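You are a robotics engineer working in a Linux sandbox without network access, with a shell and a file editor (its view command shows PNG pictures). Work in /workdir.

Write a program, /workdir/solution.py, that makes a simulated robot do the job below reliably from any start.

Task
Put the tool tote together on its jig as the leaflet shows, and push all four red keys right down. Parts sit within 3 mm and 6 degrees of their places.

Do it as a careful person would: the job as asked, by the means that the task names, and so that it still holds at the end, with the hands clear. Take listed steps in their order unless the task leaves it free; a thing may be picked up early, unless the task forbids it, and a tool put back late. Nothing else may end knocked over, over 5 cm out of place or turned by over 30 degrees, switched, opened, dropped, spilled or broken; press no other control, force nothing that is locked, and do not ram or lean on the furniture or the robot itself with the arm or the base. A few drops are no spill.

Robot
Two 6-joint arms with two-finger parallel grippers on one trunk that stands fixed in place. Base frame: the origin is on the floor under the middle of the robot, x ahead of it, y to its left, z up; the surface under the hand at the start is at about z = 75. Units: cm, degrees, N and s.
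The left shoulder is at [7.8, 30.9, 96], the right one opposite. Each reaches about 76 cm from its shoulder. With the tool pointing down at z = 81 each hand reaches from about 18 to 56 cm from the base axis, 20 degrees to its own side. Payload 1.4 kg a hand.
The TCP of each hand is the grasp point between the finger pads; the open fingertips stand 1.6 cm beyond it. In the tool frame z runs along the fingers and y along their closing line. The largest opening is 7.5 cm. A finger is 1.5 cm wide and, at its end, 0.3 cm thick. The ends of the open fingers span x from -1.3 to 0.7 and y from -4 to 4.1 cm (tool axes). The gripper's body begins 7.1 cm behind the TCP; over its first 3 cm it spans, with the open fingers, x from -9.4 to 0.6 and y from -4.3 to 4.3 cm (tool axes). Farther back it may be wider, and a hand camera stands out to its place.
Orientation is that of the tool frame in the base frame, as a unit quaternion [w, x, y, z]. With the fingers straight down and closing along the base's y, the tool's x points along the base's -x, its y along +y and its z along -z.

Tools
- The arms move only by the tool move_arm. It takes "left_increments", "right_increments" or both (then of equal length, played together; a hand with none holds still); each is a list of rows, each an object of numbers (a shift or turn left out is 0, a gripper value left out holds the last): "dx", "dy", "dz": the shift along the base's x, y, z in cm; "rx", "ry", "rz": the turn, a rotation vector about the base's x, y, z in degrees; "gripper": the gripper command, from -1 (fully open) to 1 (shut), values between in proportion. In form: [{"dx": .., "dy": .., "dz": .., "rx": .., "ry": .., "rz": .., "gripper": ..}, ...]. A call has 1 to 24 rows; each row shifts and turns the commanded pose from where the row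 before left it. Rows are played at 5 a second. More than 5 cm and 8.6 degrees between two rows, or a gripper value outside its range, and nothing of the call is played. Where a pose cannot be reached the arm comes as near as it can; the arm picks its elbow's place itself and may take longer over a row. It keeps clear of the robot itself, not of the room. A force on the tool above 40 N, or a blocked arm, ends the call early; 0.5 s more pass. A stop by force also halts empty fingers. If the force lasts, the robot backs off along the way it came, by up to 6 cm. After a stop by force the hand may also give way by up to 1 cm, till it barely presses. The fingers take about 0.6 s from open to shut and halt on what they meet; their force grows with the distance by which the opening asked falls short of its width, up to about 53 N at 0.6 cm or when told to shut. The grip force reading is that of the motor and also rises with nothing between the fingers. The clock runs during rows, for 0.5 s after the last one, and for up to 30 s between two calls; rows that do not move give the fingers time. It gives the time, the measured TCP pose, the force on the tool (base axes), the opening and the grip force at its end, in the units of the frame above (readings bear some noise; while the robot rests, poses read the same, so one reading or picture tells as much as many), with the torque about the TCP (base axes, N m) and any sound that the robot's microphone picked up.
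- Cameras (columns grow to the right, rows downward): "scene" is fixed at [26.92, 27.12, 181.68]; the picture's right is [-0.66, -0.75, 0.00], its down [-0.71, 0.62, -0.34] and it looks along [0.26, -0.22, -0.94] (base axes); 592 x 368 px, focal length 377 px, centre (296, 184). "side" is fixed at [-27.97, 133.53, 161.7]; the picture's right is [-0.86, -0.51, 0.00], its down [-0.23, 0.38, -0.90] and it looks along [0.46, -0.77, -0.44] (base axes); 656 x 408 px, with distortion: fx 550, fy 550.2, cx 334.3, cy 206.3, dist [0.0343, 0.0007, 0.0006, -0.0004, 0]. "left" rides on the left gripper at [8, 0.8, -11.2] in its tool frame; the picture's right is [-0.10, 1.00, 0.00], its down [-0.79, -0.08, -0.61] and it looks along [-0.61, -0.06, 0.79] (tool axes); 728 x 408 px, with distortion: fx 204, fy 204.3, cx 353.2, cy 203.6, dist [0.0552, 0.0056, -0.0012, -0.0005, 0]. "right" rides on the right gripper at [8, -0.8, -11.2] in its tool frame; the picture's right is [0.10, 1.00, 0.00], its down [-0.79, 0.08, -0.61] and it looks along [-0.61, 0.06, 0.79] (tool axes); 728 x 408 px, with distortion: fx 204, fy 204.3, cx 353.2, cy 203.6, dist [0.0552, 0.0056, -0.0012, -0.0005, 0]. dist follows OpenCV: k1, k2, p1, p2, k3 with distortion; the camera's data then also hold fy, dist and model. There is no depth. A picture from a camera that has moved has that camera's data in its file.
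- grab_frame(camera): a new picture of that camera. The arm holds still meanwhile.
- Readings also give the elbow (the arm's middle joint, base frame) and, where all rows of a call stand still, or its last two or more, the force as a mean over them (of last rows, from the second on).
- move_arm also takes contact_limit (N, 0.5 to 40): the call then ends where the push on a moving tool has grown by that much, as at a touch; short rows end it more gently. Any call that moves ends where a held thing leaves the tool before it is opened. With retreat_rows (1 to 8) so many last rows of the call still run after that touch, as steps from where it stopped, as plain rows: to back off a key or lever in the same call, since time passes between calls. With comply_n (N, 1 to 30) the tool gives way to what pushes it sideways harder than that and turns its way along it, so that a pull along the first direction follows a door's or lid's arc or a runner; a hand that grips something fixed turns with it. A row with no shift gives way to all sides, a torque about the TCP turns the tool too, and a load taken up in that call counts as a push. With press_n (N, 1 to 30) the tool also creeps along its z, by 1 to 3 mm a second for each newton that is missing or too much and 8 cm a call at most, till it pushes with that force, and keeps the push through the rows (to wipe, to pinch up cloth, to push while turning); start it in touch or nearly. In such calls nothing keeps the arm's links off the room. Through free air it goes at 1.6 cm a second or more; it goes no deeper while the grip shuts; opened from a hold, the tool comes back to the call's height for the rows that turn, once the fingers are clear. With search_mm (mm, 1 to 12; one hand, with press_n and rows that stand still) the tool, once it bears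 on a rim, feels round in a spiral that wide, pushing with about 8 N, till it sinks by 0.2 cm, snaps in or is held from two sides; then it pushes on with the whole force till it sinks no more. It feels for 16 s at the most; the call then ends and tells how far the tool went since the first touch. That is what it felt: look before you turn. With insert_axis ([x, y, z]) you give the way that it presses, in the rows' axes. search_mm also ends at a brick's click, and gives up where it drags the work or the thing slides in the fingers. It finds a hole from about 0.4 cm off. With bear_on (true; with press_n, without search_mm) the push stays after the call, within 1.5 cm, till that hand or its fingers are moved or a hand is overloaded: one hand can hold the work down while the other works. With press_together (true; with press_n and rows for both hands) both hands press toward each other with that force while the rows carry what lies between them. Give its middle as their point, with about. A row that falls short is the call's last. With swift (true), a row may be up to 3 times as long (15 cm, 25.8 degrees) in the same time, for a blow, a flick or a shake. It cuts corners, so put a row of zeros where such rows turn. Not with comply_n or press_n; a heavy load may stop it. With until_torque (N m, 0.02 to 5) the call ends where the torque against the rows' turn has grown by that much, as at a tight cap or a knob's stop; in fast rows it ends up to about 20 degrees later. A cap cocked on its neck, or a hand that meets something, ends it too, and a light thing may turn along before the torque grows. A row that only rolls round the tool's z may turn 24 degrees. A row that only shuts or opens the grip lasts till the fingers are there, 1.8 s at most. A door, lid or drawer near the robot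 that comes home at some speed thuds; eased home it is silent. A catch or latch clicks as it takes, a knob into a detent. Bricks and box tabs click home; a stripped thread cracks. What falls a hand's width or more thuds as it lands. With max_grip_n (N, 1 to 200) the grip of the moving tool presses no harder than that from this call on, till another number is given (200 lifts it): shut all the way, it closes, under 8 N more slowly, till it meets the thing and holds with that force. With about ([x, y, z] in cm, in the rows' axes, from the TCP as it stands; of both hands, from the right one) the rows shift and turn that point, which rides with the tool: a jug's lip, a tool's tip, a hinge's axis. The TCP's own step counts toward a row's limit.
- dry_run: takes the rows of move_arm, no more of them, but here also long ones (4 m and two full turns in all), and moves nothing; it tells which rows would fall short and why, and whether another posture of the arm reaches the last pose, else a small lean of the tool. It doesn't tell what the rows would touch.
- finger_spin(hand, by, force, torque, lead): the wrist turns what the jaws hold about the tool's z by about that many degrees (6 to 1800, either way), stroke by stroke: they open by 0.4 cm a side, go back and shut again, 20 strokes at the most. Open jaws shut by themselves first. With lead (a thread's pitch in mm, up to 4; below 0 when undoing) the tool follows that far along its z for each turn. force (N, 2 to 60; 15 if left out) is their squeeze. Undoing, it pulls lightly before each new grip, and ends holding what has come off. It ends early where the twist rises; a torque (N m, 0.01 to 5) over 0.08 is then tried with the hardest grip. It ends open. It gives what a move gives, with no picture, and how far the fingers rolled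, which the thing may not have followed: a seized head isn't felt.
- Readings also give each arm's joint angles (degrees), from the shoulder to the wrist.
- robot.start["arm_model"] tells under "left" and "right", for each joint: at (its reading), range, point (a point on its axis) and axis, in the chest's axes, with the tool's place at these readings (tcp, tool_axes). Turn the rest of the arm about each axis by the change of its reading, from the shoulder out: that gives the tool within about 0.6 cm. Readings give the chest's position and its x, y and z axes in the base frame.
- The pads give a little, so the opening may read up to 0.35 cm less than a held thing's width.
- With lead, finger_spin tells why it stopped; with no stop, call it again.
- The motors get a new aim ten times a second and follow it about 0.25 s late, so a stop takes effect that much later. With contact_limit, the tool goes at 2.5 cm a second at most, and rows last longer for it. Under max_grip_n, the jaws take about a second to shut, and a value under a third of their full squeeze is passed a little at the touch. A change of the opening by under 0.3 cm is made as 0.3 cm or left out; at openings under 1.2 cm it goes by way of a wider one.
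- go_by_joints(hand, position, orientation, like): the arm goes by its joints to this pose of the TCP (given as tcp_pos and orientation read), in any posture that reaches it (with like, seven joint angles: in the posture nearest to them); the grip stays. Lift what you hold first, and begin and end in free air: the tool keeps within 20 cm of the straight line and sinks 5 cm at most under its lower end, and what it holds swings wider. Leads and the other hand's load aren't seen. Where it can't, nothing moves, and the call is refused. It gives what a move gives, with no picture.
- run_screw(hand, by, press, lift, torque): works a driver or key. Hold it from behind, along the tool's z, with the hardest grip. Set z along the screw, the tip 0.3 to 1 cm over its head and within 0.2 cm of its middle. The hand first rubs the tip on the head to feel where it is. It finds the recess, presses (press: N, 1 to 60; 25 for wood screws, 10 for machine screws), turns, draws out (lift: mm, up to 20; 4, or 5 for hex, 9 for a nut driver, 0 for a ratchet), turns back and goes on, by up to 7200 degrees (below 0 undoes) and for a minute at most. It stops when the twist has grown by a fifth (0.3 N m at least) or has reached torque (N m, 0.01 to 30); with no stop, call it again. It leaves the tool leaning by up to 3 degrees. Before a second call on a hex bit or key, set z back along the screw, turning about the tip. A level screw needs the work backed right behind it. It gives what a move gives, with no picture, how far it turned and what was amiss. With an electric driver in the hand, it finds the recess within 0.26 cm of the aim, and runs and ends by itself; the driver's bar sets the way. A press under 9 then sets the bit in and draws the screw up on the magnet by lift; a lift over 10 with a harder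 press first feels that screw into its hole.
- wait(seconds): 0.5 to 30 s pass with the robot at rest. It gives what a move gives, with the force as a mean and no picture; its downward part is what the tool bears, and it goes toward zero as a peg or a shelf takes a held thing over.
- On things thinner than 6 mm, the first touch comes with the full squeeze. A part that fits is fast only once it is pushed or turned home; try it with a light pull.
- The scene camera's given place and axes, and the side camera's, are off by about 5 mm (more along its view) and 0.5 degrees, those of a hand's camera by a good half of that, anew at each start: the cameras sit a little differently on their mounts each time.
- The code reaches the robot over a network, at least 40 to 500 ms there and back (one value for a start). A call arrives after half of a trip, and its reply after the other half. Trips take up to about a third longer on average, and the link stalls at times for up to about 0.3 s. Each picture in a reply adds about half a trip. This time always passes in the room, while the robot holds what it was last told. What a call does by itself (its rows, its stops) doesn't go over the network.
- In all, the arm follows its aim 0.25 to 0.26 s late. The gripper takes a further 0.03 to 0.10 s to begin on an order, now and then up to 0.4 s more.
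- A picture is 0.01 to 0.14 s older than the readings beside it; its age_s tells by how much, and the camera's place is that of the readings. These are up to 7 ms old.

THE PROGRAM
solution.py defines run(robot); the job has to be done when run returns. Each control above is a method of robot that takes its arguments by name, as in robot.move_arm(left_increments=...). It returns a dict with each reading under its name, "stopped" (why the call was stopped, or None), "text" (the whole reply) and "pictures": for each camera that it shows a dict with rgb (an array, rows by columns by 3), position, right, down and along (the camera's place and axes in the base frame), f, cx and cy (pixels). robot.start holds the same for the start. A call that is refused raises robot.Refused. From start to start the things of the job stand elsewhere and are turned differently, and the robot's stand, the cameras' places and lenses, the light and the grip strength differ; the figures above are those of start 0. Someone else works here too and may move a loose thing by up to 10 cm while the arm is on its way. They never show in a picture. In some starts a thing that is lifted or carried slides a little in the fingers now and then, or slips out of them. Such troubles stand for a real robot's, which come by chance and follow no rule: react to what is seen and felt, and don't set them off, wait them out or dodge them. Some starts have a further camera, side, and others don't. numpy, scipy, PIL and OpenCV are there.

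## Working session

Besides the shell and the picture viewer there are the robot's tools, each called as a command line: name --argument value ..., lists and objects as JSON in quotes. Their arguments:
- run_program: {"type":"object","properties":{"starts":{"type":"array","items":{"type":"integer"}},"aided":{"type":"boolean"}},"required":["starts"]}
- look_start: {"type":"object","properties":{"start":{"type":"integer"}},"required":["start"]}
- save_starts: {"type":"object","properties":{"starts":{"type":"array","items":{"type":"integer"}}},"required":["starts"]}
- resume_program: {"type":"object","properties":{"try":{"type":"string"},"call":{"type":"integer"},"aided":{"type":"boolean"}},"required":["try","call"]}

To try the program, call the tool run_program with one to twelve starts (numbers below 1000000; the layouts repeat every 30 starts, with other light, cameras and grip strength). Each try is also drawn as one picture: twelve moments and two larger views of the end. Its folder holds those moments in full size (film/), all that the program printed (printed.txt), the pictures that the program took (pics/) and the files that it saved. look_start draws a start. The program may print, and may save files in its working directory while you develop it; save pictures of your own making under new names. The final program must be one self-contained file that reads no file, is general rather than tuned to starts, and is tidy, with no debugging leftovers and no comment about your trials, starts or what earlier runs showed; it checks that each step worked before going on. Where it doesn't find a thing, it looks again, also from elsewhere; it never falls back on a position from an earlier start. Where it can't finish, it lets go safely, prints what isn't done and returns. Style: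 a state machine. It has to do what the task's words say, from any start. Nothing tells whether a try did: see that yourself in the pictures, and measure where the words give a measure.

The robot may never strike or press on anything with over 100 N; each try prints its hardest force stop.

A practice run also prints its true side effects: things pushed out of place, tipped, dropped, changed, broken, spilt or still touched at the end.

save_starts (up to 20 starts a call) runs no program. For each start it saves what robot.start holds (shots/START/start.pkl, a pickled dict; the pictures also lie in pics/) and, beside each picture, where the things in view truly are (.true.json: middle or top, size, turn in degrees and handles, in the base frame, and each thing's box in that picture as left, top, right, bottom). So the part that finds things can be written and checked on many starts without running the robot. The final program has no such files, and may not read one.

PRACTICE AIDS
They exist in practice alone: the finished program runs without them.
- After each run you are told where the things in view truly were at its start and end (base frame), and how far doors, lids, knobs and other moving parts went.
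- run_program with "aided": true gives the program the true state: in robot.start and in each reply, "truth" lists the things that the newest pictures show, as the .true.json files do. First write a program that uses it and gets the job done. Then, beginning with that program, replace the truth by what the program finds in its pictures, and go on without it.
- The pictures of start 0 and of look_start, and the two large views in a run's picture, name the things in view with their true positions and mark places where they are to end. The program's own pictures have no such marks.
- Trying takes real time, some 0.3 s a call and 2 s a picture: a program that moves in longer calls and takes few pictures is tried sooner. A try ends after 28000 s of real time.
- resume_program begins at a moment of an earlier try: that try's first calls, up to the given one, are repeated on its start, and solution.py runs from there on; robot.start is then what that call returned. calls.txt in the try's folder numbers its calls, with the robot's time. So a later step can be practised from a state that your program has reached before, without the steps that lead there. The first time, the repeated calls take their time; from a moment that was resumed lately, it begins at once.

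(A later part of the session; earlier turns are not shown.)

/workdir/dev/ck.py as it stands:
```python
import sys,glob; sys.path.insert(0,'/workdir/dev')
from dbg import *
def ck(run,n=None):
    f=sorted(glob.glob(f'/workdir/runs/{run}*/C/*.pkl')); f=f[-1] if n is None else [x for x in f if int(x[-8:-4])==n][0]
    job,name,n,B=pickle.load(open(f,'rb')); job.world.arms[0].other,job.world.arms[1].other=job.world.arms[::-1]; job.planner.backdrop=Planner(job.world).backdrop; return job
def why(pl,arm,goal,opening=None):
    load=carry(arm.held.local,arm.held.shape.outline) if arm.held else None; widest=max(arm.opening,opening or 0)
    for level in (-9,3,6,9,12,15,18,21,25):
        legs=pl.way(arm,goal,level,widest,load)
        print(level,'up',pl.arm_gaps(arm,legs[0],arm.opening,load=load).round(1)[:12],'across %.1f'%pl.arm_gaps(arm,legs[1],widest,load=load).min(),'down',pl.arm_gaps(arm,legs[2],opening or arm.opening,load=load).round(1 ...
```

run_program --starts '[219,220,221,222,223,224,226,227,228,229]'

```text
start 219: the program ran to its end; ended at 1228 s after 873 calls; force stops 0; side effects: none; picture: runs/083_start219/film.png
truly, at the start (base frame, cm): tote end middle [56.5, -24.2, 83.4], turned -90.0 degrees; tote handle middle [50.5, 39.0, 76.9], turned 0.0 degrees; tote end middle [56.5, 20.2, 83.4], turned 90.0 degrees; tenon key middle [42.4, 43.5, 76.8], turned 91.0 degrees; tote side middle [51.5, -32.0, 78.6], turned 0.0 degrees; tenon key middle [44.6, 33.6, 76.8], turned -118.0 degrees; tote side middle [51.5, -38.0, 78.6], turned 180.0 degrees; tenon key middle [45.7, 22.1, 76.8], turned 107.0 degrees; tote divider middle [56.5, 27.0, 78.5], turned 0.0 degrees; tenon key middle [36.8, 20.5, 76.8], turned 39.0 degrees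; tote divider middle [56.5, 32.5, 78.5], turned 0.0 degrees; tote bottom middle [51.5, -2.0, 78.7], turned -90.0 degrees; tool tote jig board middle [49.0, -2.0, 77.2], turned -90.0 degrees
truly, at the end (base frame, cm): tote end middle [51.4, -12.8, 83.4], turned -90.0 degrees; tote handle middle [51.5, -2.1, 88.3], turned -90.0 degrees; tote end middle [51.6, 8.8, 83.4], turned 90.0 degrees; tenon key middle [51.4, -14.2, 79.7], turned 90.0 degrees; tote side middle [46.5, -1.9, 82.4], turned 89.0 degrees; tenon key middle [51.4, -14.2, 88.9], turned 90.0 degrees; tote side middle [56.5, -2.0, 82.4], turned -91.0 degrees; tenon key middle [51.6, 10.2, 88.9], turned -90.0 degrees; tote divider middle [51.5, -5.5, 82.3], turned 0.0 degrees; tenon key middle [51.6, 10.2, 79.7], turned -90.0 degrees; tote divider middle [51.6, 1.5, 82.3], turned 0.0 degrees
The tote is together, with all four keys down.

start 220: the program ran to its end; ended at 1338 s after 876 calls; force stops 0; side effects: none; picture: runs/083_start220/film.png
truly, at the start (base frame, cm): tote end middle [56.5, -24.2, 83.4], turned -90.0 degrees; tote handle middle [44.9, 42.2, 76.9], turned 7.0 degrees; tote end middle [56.5, 20.2, 83.4], turned 90.0 degrees; tenon key middle [45.8, 32.7, 77.2], turned 92.0 degrees; tote side middle [51.5, -32.0, 78.6], turned 0.0 degrees; tenon key middle [36.1, 25.5, 76.8], turned -92.0 degrees; tote side middle [51.5, -38.0, 78.6], turned 180.0 degrees; tenon key middle [46.0, 21.3, 76.8], turned 108.0 degrees; tote divider middle [56.5, 27.0, 78.5], turned 0.0 degrees; tenon key middle [36.2, 17.4, 76.8], turned 108.0 degrees; tote divider middle [56.5, 32.5, 78.5], turned 0.0 degrees; tote bottom middle [51.5, -2.0, 78.7], turned -90.0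 degrees; tool tote jig board middle [49.0, -2.0, 77.2], turned -90.0 degrees
truly, at the end (base frame, cm): tote end middle [51.5, -12.7, 83.4], turned -90.0 degrees; tote handle middle [51.5, -2.1, 88.3], turned -90.0 degrees; tote end middle [51.6, 8.8, 83.4], turned 90.0 degrees; tenon key middle [51.6, -14.2, 79.7], turned -90.0 degrees; tote side middle [46.5, -1.9, 82.4], turned 90.0 degrees; tenon key middle [51.5, 10.3, 79.7], turned -90.0 degrees; tote side middle [56.5, -1.9, 82.4], turned -90.0 degrees; tenon key middle [51.5, -14.2, 88.9], turned 91.0 degrees; tote divider middle [51.5, -5.4, 82.3], turned 0.0 degrees; tenon key middle [51.6, 10.1, 88.9], turned -90.0 degrees; tote divider middle [51.5, 1.6, 82.3], turned 0.0 degrees
right key of the handle, fetch: the key is no longer where it was
The tote is together, with all four keys down.

start 221: the program ran to its end; ended at 1375 s after 807 calls; force stops 0; side effects: none; picture: runs/083_start221/film.png
truly, at the start (base frame, cm): tote end middle [51.5, -24.2, 83.4], turned -90.0 degrees; tote handle middle [40.6, 38.9, 76.9], turned -7.0 degrees; tote end middle [51.5, 20.2, 83.4], turned 90.0 degrees; tenon key middle [43.6, 31.9, 76.8], turned -93.0 degrees; tote side middle [46.5, -32.0, 78.6], turned 0.0 degrees; tenon key middle [41.4, 23.0, 76.8], turned 166.0 degrees; tote side middle [46.5, -38.0, 78.6], turned 180.0 degrees; tenon key middle [33.0, 19.8, 76.8], turned -43.0 degrees; tote divider middle [51.5, 27.0, 78.5], turned 0.0 degrees; tenon key middle [35.2, 7.8, 76.8], turned 129.0 degrees; tote divider middle [51.5, 32.5, 78.5], turned 0.0 degrees; tote bottom middle [46.5, -2.0, 78.7], turned -90.0 degrees; tool tote jig board middle [44.0,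 -2.0, 77.2], turned -90.0 degrees
truly, at the end (base frame, cm): tote end middle [46.5, -12.8, 83.4], turned -90.0 degrees; tote handle middle [46.5, -2.0, 88.3], turned -90.0 degrees; tote end middle [46.5, 8.8, 83.4], turned 90.0 degrees; tenon key middle [46.5, 10.2, 88.9], turned -90.0 degrees; tote side middle [41.5, -1.9, 82.4], turned 90.0 degrees; tenon key middle [46.5, -14.2, 79.7], turned 90.0 degrees; tote side middle [51.5, -1.9, 82.4], turned -90.0 degrees; tenon key middle [46.5, 10.2, 79.7], turned -90.0 degrees; tote divider middle [46.4, -5.4, 82.3], turned 0.0 degrees; tenon key middle [46.5, -14.2, 88.9], turned 91.0 degrees; tote divider middle [46.5, 1.6, 82.3], turned 0.0 degrees
The tote is together, with all four keys down.

start 222: the program ran to its end; ended at 1233 s after 836 calls; force stops 0; side effects: none; picture: runs/083_start222/film.png
truly, at the start (base frame, cm): tote end middle [56.5, -19.2, 83.4], turned -90.0 degrees; tote handle middle [49.6, 47.2, 76.9], turned -154.0 degrees; tote end middle [56.5, 25.2, 83.4], turned 90.0 degrees; tenon key middle [49.5, 34.4, 76.8], turned 97.0 degrees; tote side middle [51.5, -27.0, 78.6], turned 0.0 degrees; tenon key middle [45.2, 30.8, 76.8], turned 49.0 degrees; tote side middle [51.5, -33.0, 78.6], turned 180.0 degrees; tenon key middle [37.7, 26.5, 76.8], turned -70.0 degrees; tote divider middle [56.5, 32.0, 78.5], turned 0.0 degrees; tenon key middle [32.1, 19.3, 76.8], turned -79.0 degrees; tote divider middle [56.5, 37.5, 78.5], turned 0.0 degrees
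truly, at the end (base frame, cm): tote end middle [51.4, -7.8, 83.4], turned -90.0 degrees; tote handle middle [51.4, 2.9, 88.3], turned 90.0 degrees; tote end middle [51.4, 13.7, 83.4], turned 90.0 degrees; tenon key middle [51.4, 15.1, 88.9], turned -90.0 degrees; tote side middle [46.4, 3.0, 82.4], turned 90.0 degrees; tenon key middle [51.4, -9.2, 88.9], turned 90.0 degrees; tote side middle [56.4, 3.0, 82.4], turned -90.0 degrees; tenon key middle [51.4, 15.1, 79.7], turned -90.0 degrees; tote divider middle [51.4, -0.5, 82.3], turned 0.0 degrees; tenon key middle [51.4, -9.3, 79.7], turned 90.0 degrees; tote divider middle [51.4, 6.5, 82.3], turned 0.0 degrees
The tote is together, with all four keys down.

start 223: the program ran to its end; ended at 1356 s after 903 calls; force stops 0; side effects: none; picture: runs/083_start223/film.png
truly, at the start (base frame, cm): tote end middle [56.5, -24.2, 83.4], turned -90.0 degrees; tote handle middle [50.5, 39.0, 76.9], turned 0.0 degrees; tote end middle [56.5, 20.2, 83.4], turned 90.0 degrees; tenon key middle [44.2, 30.7, 76.8], turned 107.0 degrees; tote side middle [51.5, -32.0, 78.6], turned 0.0 degrees; tenon key middle [36.3, 26.9, 76.8], turned 82.0 degrees; tote side middle [51.5, -38.0, 78.6], turned -180.0 degrees; tenon key middle [44.4, 23.2, 76.8], turned 120.0 degrees; tote divider middle [56.5, 27.0, 78.5], turned 0.0 degrees; tenon key middle [33.9, 15.9, 76.8], turned -157.0 degrees; tote divider middle [56.5, 32.5, 78.5], turned 0.0 degrees; tote bottom middle [51.5, -2.0, 78.7], turned -90.0 degrees; tool tote jig board middle [49.0, -2.0, 77.2], turned -90.0 degrees
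truly, at the end (base frame, cm): tote end middle [51.5, -12.8, 83.4], turned -90.0 degrees; tote handle middle [51.5, -2.1, 88.3], turned -90.0 degrees; tote end middle [51.6, 8.7, 83.4], turned 90.0 degrees; tenon key middle [51.6, 10.1, 88.9], turned -90.0 degrees; tote side middle [46.5, -1.9, 82.4], turned 90.0 degrees; tenon key middle [51.6, 10.2, 79.7], turned -90.0 degrees; tote side middle [56.6, -2.0, 82.4], turned -90.0 degrees; tenon key middle [51.5, -14.2, 88.9], turned 90.0 degrees; tote divider middle [51.5, -5.5, 82.3], turned 0.0 degrees; tenon key middle [51.5, -14.2, 79.7], turned 90.0 degrees; tote divider middle [51.5, 1.5, 82.3], turned 0.0 degrees
left divider, fit_divider: the divider does not go in
right key of the handle, fetch: the fingers did not close on the key
The tote is together, with all four keys down.

start 224: the program ran to its end; ended at 1264 s after 874 calls; force stops 0; side effects: none; picture: runs/083_start224/film.png
truly, at the start (base frame, cm): tote end middle [56.5, -29.2, 83.4], turned -90.0 degrees; tote handle middle [53.7, 37.1, 76.9], turned 0.0 degrees; tote end middle [56.5, 15.2, 83.4], turned 90.0 degrees; tenon key middle [34.9, 24.9, 76.8], turned -159.0 degrees; tote side middle [51.5, -37.0, 78.6], turned 0.0 degrees; tenon key middle [37.2, 20.4, 76.8], turned 108.0 degrees; tote side middle [51.5, -43.0, 78.6], turned 180.0 degrees; tenon key middle [46.0, 17.6, 76.8], turned 146.0 degrees; tote divider middle [56.5, 22.0, 78.5], turned 0.0 degrees; tenon key middle [36.3, 11.3, 76.8], turned -142.0 degrees; tote divider middle [56.5, 27.5, 78.5], turned 0.0 degrees; tote bottom middle [51.5, -7.0, 78.7], turned -90.0 degrees; tool tote jig board middle [49.0, -7.0, 77.2], turned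 -90.0 degrees
truly, at the end (base frame, cm): tote end middle [51.4, -17.7, 83.4], turned -90.0 degrees; tote handle middle [51.4, -7.0, 88.3], turned -90.0 degrees; tote end middle [51.4, 3.8, 83.4], turned 90.0 degrees; tenon key middle [51.4, 5.2, 88.9], turned -90.0 degrees; tote side middle [46.4, -6.9, 82.4], turned 90.0 degrees; tenon key middle [51.4, -19.1, 88.9], turned 90.0 degrees; tote side middle [56.4, -6.9, 82.4], turned -90.0 degrees; tenon key middle [51.4, 5.3, 79.7], turned -90.0 degrees; tote divider middle [51.4, -10.4, 82.3], turned 0.0 degrees; tenon key middle [51.4, -19.1, 79.7], turned 90.0 degrees; tote divider middle [51.5, -3.4, 82.3], turned 0.0 degrees
The tote is together, with all four keys down.

start 226: the program ran to its end; ended at 1282 s after 891 calls; force stops 0; side effects: none; picture: runs/083_start226/film.png
truly, at the start (base frame, cm): tote end middle [51.5, -24.2, 83.4], turned -90.0 degrees; tote handle middle [46.2, 39.8, 76.9], turned 166.0 degrees; tote end middle [51.5, 20.2, 83.4], turned 90.0 degrees; tenon key middle [28.0, 31.4, 76.8], turned 154.0 degrees; tote side middle [46.5, -32.0, 78.6], turned 0.0 degrees; tenon key middle [40.6, 26.4, 76.8], turned -134.0 degrees; tote side middle [46.5, -38.0, 78.6], turned 180.0 degrees; tenon key middle [30.0, 21.4, 76.8], turned -153.0 degrees; tote divider middle [51.5, 27.0, 78.5], turned 0.0 degrees; tenon key middle [34.5, 6.3, 76.8], turned 154.0 degrees; tote divider middle [51.5, 32.5, 78.5], turned 0.0 degrees; tote bottom middle [46.5, -2.0, 78.7], turned -90.0 degrees; tool tote jig board middle [44.0, -2.0, 77.2], turned -90.0 degrees
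truly, at the end (base frame, cm): tote end middle [46.5, -12.8, 83.4], turned -90.0 degrees; tote handle middle [46.5, -2.2, 88.3], turned 90.0 degrees; tote end middle [46.5, 8.7, 83.4], turned 90.0 degrees; tenon key middle [46.5, 10.1, 79.7], turned -90.0 degrees; tote side middle [41.5, -2.0, 82.4], turned 90.0 degrees; tenon key middle [46.5, 10.0, 88.9], turned -90.0 degrees; tote side middle [51.5, -2.0, 82.4], turned -90.0 degrees; tenon key middle [46.6, -14.3, 79.7], turned 90.0 degrees; tote divider middle [46.5, -5.5, 82.3], turned 0.0 degrees; tenon key middle [46.5, -14.2, 88.9], turned 90.0 degrees; tote divider middle [46.5, 1.5, 82.3], turned 0.0 degrees
left key of the handle, fetch: the key is no longer where it was
The tote is together, with all four keys down.

start 227: the program ran to its end; ended at 1580 s after 933 calls; force stops 0; side effects: none; picture: runs/083_start227/film.png
truly, at the start (base frame, cm): tote end middle [56.5, -24.2, 83.4], turned -90.0 degrees; tote handle middle [56.3, 45.7, 76.3], turned -2.0 degrees; tote end middle [56.5, 20.2, 83.4], turned 90.0 degrees; tenon key middle [46.7, 34.2, 76.8], turned 158.0 degrees; tote side middle [51.5, -32.0, 78.6], turned 0.0 degrees; tenon key middle [44.9, 23.7, 76.8], turned -87.0 degrees; tote side middle [51.5, -38.0, 78.6], turned 180.0 degrees; tenon key middle [31.8, 21.1, 76.8], turned 179.0 degrees; tote divider middle [56.5, 27.0, 78.5], turned 0.0 degrees; tenon key middle [34.3, 13.5, 76.8], turned 128.0 degrees; tote divider middle [56.5, 32.5, 78.5], turned 0.0 degrees; tote bottom middle [51.5, -2.0, 78.7], turned -90.0 degrees; tool tote jig board middle [49.0, -2.0, 77.2], turned -90.0 degrees
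truly, at the end (base frame, cm): tote end middle [51.3, -12.8, 83.4], turned -91.0 degrees; tote handle middle [51.5, -2.0, 88.3], turned -91.0 degrees; tote end middle [51.6, 8.8, 83.4], turned 89.0 degrees; tenon key middle [51.3, -14.2, 79.7], turned 89.0 degrees; tote side middle [46.5, -1.8, 82.4], turned 89.0 degrees; tenon key middle [51.4, -14.2, 88.9], turned 90.0 degrees; tote side middle [56.5, -2.0, 82.4], turned -91.0 degrees; tenon key middle [51.6, 10.2, 88.9], turned -91.0 degrees; tote divider middle [51.5, -5.4, 82.3], turned -1.0 degrees; tenon key middle [51.7, 10.2, 79.7], turned -91.0 degrees; tote divider middle [51.5, 1.6, 82.3], turned -1.0 degrees
left key of the bottom, fetch: the key is no longer where it was
handle, fetch: the fingers did not close on the handle
The tote is together, with all four keys down.

start 228: the program ran to its end; ended at 1251 s after 883 calls; force stops 0; side effects: none; picture: runs/083_start228/film.png
truly, at the start (base frame, cm): tote end middle [56.5, -24.2, 83.4], turned -90.0 degrees; tote handle middle [44.2, 39.6, 76.9], turned 169.0 degrees; tote end middle [56.5, 20.2, 83.4], turned 90.0 degrees; tenon key middle [45.7, 28.8, 76.8], turned -74.0 degrees; tote side middle [51.5, -32.0, 78.6], turned 0.0 degrees; tenon key middle [41.5, 26.9, 78.9], turned -90.0 degrees; tote side middle [51.5, -38.0, 78.6], turned 180.0 degrees; tenon key middle [46.2, 23.9, 76.8], turned 143.0 degrees; tote divider middle [56.5, 27.0, 78.5], turned 0.0 degrees; tenon key middle [40.6, 8.7, 76.8], turned 177.0 degrees; tote divider middle [56.5, 32.5, 78.5], turned 0.0 degrees
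truly, at the end (base frame, cm): tote end middle [51.4, -12.8, 83.4], turned -90.0 degrees; tote handle middle [51.4, -2.1, 88.3], turned 90.0 degrees; tote end middle [51.4, 8.8, 83.4], turned 90.0 degrees; tenon key middle [51.5, 10.1, 88.9], turned -90.0 degrees; tote side middle [46.4, -1.9, 82.4], turned 90.0 degrees; tenon key middle [51.5, 10.3, 79.7], turned -90.0 degrees; tote side middle [56.4, -1.9, 82.4], turned -90.0 degrees; tenon key middle [51.4, -14.2, 88.9], turned 90.0 degrees; tote divider middle [51.3, -5.4, 82.3], turned 0.0 degrees; tenon key middle [51.4, -14.2, 79.7], turned 90.0 degrees; tote divider middle [51.4, 1.6, 82.3], turned 0.0 degrees
right key of the bottom, fetch: the key is no longer where it was
right key of the bottom, fetch: the fingers did not close on the key
The tote is together, with all four keys down.

start 229: the program ran to its end; ended at 1445 s after 830 calls; force stops 0; side effects: none; picture: runs/083_start229/film.png
truly, at the start (base frame, cm): tote end middle [56.5, -24.2, 83.4], turned -90.0 degrees; tote handle middle [49.5, 43.9, 76.9], turned 149.0 degrees; tote end middle [56.5, 20.2, 83.4], turned 90.0 degrees; tenon key middle [35.2, 31.6, 76.8], turned -62.0 degrees; tote side middle [51.5, -32.0, 78.6], turned 0.0 degrees; tenon key middle [48.1, 25.0, 76.8], turned -116.0 degrees; tote side middle [51.5, -38.0, 78.6], turned 180.0 degrees; tenon key middle [41.5, 22.1, 78.9], turned -90.0 degrees; tote divider middle [56.5, 27.0, 78.5], turned 0.0 degrees; tenon key middle [45.7, 17.1, 76.8], turned 96.0 degrees; tote divider middle [56.5, 32.5, 78.5], turned 0.0 degrees; tote bottom middle [51.5, -2.0, 78.7], turned -90.0 degrees; tool tote jig board middle [49.0, -2.0, 77.2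], turned -90.0 degrees
truly, at the end (base frame, cm): tote end middle [51.4, -12.8, 83.4], turned -90.0 degrees; tote handle middle [51.4, -2.1, 88.3], turned 90.0 degrees; tote end middle [51.5, 8.7, 83.4], turned 90.0 degrees; tenon key middle [51.4, -14.2, 79.7], turned 90.0 degrees; tote side middle [46.4, -2.0, 82.4], turned 90.0 degrees; tenon key middle [51.3, -14.2, 88.9], turned 90.0 degrees; tote side middle [56.4, -2.0, 82.4], turned -90.0 degrees; tenon key middle [51.5, 10.2, 79.7], turned -90.0 degrees; tote divider middle [51.4, -5.5, 82.3], turned 0.0 degrees; tenon key middle [51.5, 10.1, 88.9], turned -90.0 degrees; tote divider middle [51.4, 1.5, 82.3], turned 0.0 degrees
The tote is together, with all four keys down.
```

```bash
cd /workdir && sed -n 1,60p dev/margins.py; ls runs/083_start227; ls runs/083_start227/film
```

```text
import os; os.environ['OMP_NUM_THREADS']='1'
import sys,re; sys.path.insert(0,'dev')
from ck import *
import tote as T
class R: start=pickle.load(open('shots/0/start.pkl','rb'))
def samples():
    if os.path.exists('dev/arms.pkl'): return pickle.load(open('dev/arms.pkl','rb'))
    out={}
    for d in sorted(glob.glob('runs/0[4-7]*')):
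        fs=sorted(glob.glob(d+'/C/*.pkl'))
        if not fs or int(fs[-1][-8:-4])<500: continue
        try: job,name,n,B=pickle.load(open(fs[-1],'rb'))
        except Exception: continue
        if B is None: continue
        out[d.split('start')[1]]=[(apart(shift(B)@a.base,SAME),apart(a.fingers,SAME),a.errors*np.array([1,1,1,0])[:,None],B) for a in job.world.arms]
    pickle.dump(out,open('dev/arms.pkl','wb')); return out
PLACES=[(51.5,-12),(51.5,-7),(51.5,3),(46.5,-2),(51.5,-2)]
def make(s,k,B):
    job=Job(R)
    for a,(b,f,e,_) in zip(job.world.arms,s):
        D=twist(k*np.r_[0,0,0,b[3:]]); D[:3,3]=k*b[:3]
        a.base=shift(-B[0],-B[1],-76.1)@D; F=twist(k*np.r_[0,0,0,f[3:]]); F[:3,3]=k*f[:3]; a.fingers=F; a.errors=k*e; a.angles=a.parked(); a.refresh()
    return job
def gv(arm,tools):
    out=[]
    for tool in tools.reshape(-1,4,4):
        try: out.append(np.linalg.norm(apart(tool,arm.attainable(tool))[3:])/DEG)
        except Setback: out.append(99)
    return (3-max(out))/10
def test(job):
    P,w,out=job.planner,job.world,{}
    for slot in job.slots[1:]:
        job.slot=slot; arm=job.arm
        way=shift(slot.offsets)@slot.nominal
        m=[P.merit(arm,way@h,0.0,w.parts) for h in slot.holds]; out[slot.label+' way']=(max(m)+1)/2
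        parts=[p for p in w.parts if p.name==slot.kind and not p.slot]; part=parts[0]
        if slot.kind in ('end','side','divider'):
            plans=[g for p in parts for g in P.grasps(arm,p,job.holds_for(slot))[:1]]
            out[slot.label+' take']=max([g.merit+2 for g in plans],default=0)-2; out[slot.label+' take any']=1.0*bool(plans)
            if plans:
                g=max(plans,key=lambda g:g.merit); part=g.part
                lift=shift(0,0,2.2)@part.pose@g.turn@g.hold; out[slot.label+' lift']=gv(arm,lift)
                out[slot.label+' chosen']=gv(arm,way@g.hold)
        if slot.kind=='handle':
            ok=[]
            for y,yaw,pitch in ((10.9,-2,1.3),(10.9,2,0),(10.5,0,0)):
                w.assume(part,shift(0,y,0)@slot.nominal@spin('z',yaw*DEG)@spin('y',pitch*DEG),spread(0.1,1))
                g=job.grasp_in_place(slot,part); ok.append(gv(arm,part.pose@g.hold) if g else -1)
                if g and g.hold[0,3]<11:
                    w.assume(part,shift(0,13.2-(g.hold@CONTACT)[0,3],0)@slot.nominal@spin('z',yaw*DEG)@spin('x',-pitch*DEG),spread(0.1,1))
                    g=job.grasp_in_place(slot,part); ok.append(g.merit if g and g.hold[0,3]>11 else -1)
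            out['handle regrip']=min(ok)
        w.assume(part,slot.nominal,spread(0.1,1)); part.slot,slot.part=slot,part
        if slot.kind=='key':
            s=slot.sign; top=carry(part.pose,np.array([(0,0,2.6)]))[0]
            tools=[tool_at(top+0.3*s*Y,-90*s,l,180)@shift(0.4,0,-1.5) for l in (8,15,22,30,40)]
            tool=max(tools,key=lambda t:min(arm.room(arm.angles_for(shift(0,0,1.5)@t)),2))
            out[slot.label+' seat']=gv(arm,shift(0,0.3*s,2.2)@tool)
    return out
if __name__=='__main__':
calls.txt
film
film.png
pics
printed.txt
solution.py
00_0s.png
01_47s.png
02_94s.png
03_150s.png
04_242s.png
05_386s.png
06_531s.png
07_691s.png
08_850s.png
09_1053s.png
10_1294s.png
11_1580s.png
```

View /workdir/runs/083_start227/film.png

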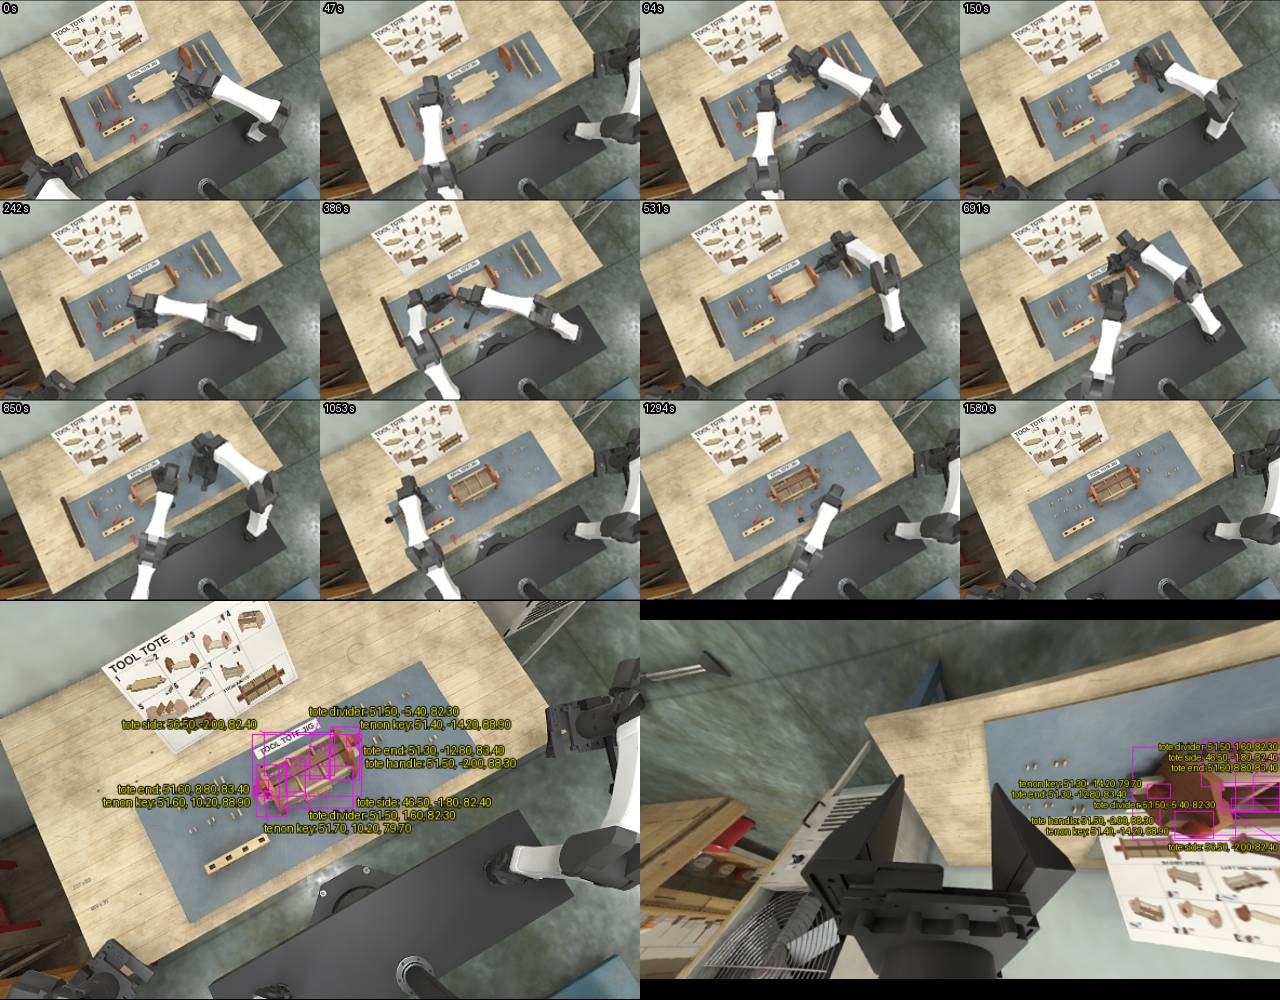

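```bash
cd /workdir && cat > /tmp/chk.py <<'E'
import numpy as np
D={
219:((51.5,-2),[('e',51.4,-12.8,83.4),('h',51.5,-2.1,88.3),('e',51.6,8.8,83.4),('k',51.4,-14.2,79.7),('s',46.5,-1.9,82.4),('k',51.4,-14.2,88.9),('s',56.5,-2,82.4),('k',51.6,10.2,88.9),('d',51.5,-5.5,82.3),('k',51.6,10.2,79.7),('d',51.6,1.5,82.3)]),
220:((51.5,-2),[('e',51.5,-12.7,83.4),('h',51.5,-2.1,88.3),('e',51.6,8.8,83.4),('k',51.6,-14.2,79.7),('s',46.5,-1.9,82.4),('k',51.5,10.3,79.7),('s',56.5,-1.9,82.4),('k',51.5,-14.2,88.9),('d',51.5,-5.4,82.3),('k',51.6,10.1,88.9),('d',51.5,1.6,82.3)]),
221:((46.5,-2),[('e',46.5,-12.8,83.4),('h',46.5,-2,88.3),('e',46.5,8.8,83.4),('k',46.5,10.2,88.9),('s',41.5,-1.9,82.4),('k',46.5,-14.2,79.7),('s',51.5,-1.9,82.4),('k',46.5,10.2,79.7),('d',46.4,-5.4,82.3),('k',46.5,-14.2,88.9),('d',46.5,1.6,82.3)]),
222:((51.5,3),[('e',51.4,-7.8,83.4),('h',51.4,2.9,88.3),('e',51.4,13.7,83.4),('k',51.4,15.1,88.9),('s',46.4,3,82.4),('k',51.4,-9.2,88.9),('s',56.4,3,82.4),('k',51.4,15.1,79.7),('d',51.4,-.5,82.3),('k',51.4,-9.3,79.7),('d',51.4,6.5,82.3)]),
223:((51.5,-2),[('e',51.5,-12.8,83.4),('h',51.5,-2.1,88.3),('e',51.6,8.7,83.4),('k',51.6,10.1,88.9),('s',46.5,-1.9,82.4),('k',51.6,10.2,79.7),('s',56.6,-2,82.4),('k',51.5,-14.2,88.9),('d',51.5,-5.5,82.3),('k',51.5,-14.2,79.7),('d',51.5,1.5,82.3)]),
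224:((51.5,-7),[('e',51.4,-17.7,83.4),('h',51.4,-7,88.3),('e',51.4,3.8,83.4),('k',51.4,5.2,88.9),('s',46.4,-6.9,82.4),('k',51.4,-19.1,88.9),('s',56.4,-6.9,82.4),('k',51.4,5.3,79.7),('d',51.4,-10.4,82.3),('k',51.4,-19.1,79.7),('d',51.5,-3.4,82.3)]),
226:((46.5,-2),[('e',46.5,-12.8,83.4),('h',46.5,-2.2,88.3),('e',46.5,8.7,83.4),('k',46.5,10.1,79.7),('s',41.5,-2,82.4),('k',46.5,10,88.9),('s',51.5,-2,82.4),('k',46.6,-14.3,79.7),('d',46.5,-5.5,82.3),('k',46.5,-14.2,88.9),('d',46.5,1.5,82.3)]),
227:((51.5,-2),[('e',51.3,-12.8,83.4),('h',51.5,-2,88.3),('e',51.6,8.8,83.4),('k',51.3,-14.2,79.7),('s',46.5,-1.8,82.4),('k',51.4,-14.2,88.9),('s',56.5,-2,82.4),('k',51.6,10.2,88.9),('d',51.5,-5.4,82.3),('k',51.7,10.2,79.7),('d',51.5,1.6,82.3)]),
228:((51.5,-2),[('e',51.4,-12.8,83.4),('h',51.4,-2.1,88.3),('e',51.4,8.8,83.4),('k',51.5,10.1,88.9),('s',46.4,-1.9,82.4),('k',51.5,10.3,79.7),('s',56.4,-1.9,82.4),('k',51.4,-14.2,88.9),('d',51.3,-5.4,82.3),('k',51.4,-14.2,79.7),('d',51.4,1.6,82.3)]),
229:((51.5,-2),[('e',51.4,-12.8,83.4),('h',51.4,-2.1,88.3),('e',51.5,8.7,83.4),('k',51.4,-14.2,79.7),('s',46.4,-2,82.4),('k',51.3,-14.2,88.9),('s',56.4,-2,82.4),('k',51.5,10.2,79.7),('d',51.4,-5.5,82.3),('k',51.5,10.1,88.9),('d',51.4,1.5,82.3)]),
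}
P={'e':[(0,s*10.7,83.4) for s in(1,-1)],'h':[(0,0,88.3)],'s':[(s*5,0,82.4) for s in(1,-1)],'d':[(0,s*3.5,82.3) for s in(1,-1)],'k':[(0,s*12.1,z) for s in(1,-1) for z in(79.7,88.9)]}
for n,(B,L) in D.items():
    w=[];used=set()
    for k,*p in L:
        d=np.linalg.norm(np.array(P[k])+[*B,0]-p,axis=1); w.append((d.min(),k)); used.add((k,d.argmin()))
    print(n,'places filled',len(used),'worst %.1f mm (%s)'%(10*max(w)[0],max(w)[1]))
E
python /tmp/chk.py; md5sum solution.py runs/083_start227/solution.py; sync
```

```text
219 places filled 11 worst 1.4 mm (e)
220 places filled 11 worst 2.0 mm (k)
221 places filled 11 worst 1.4 mm (d)
222 places filled 11 worst 2.2 mm (k)
223 places filled 11 worst 1.4 mm (k)
224 places filled 11 worst 2.2 mm (k)
226 places filled 11 worst 2.2 mm (k)
227 places filled 11 worst 2.2 mm (e)
228 places filled 11 worst 2.2 mm (d)
229 places filled 11 worst 2.2 mm (k)
4b0ef1d07affcfc34b89be0c136aa2f6  solution.py
4b0ef1d07affcfc34b89be0c136aa2f6  runs/083_start227/solution.py
```

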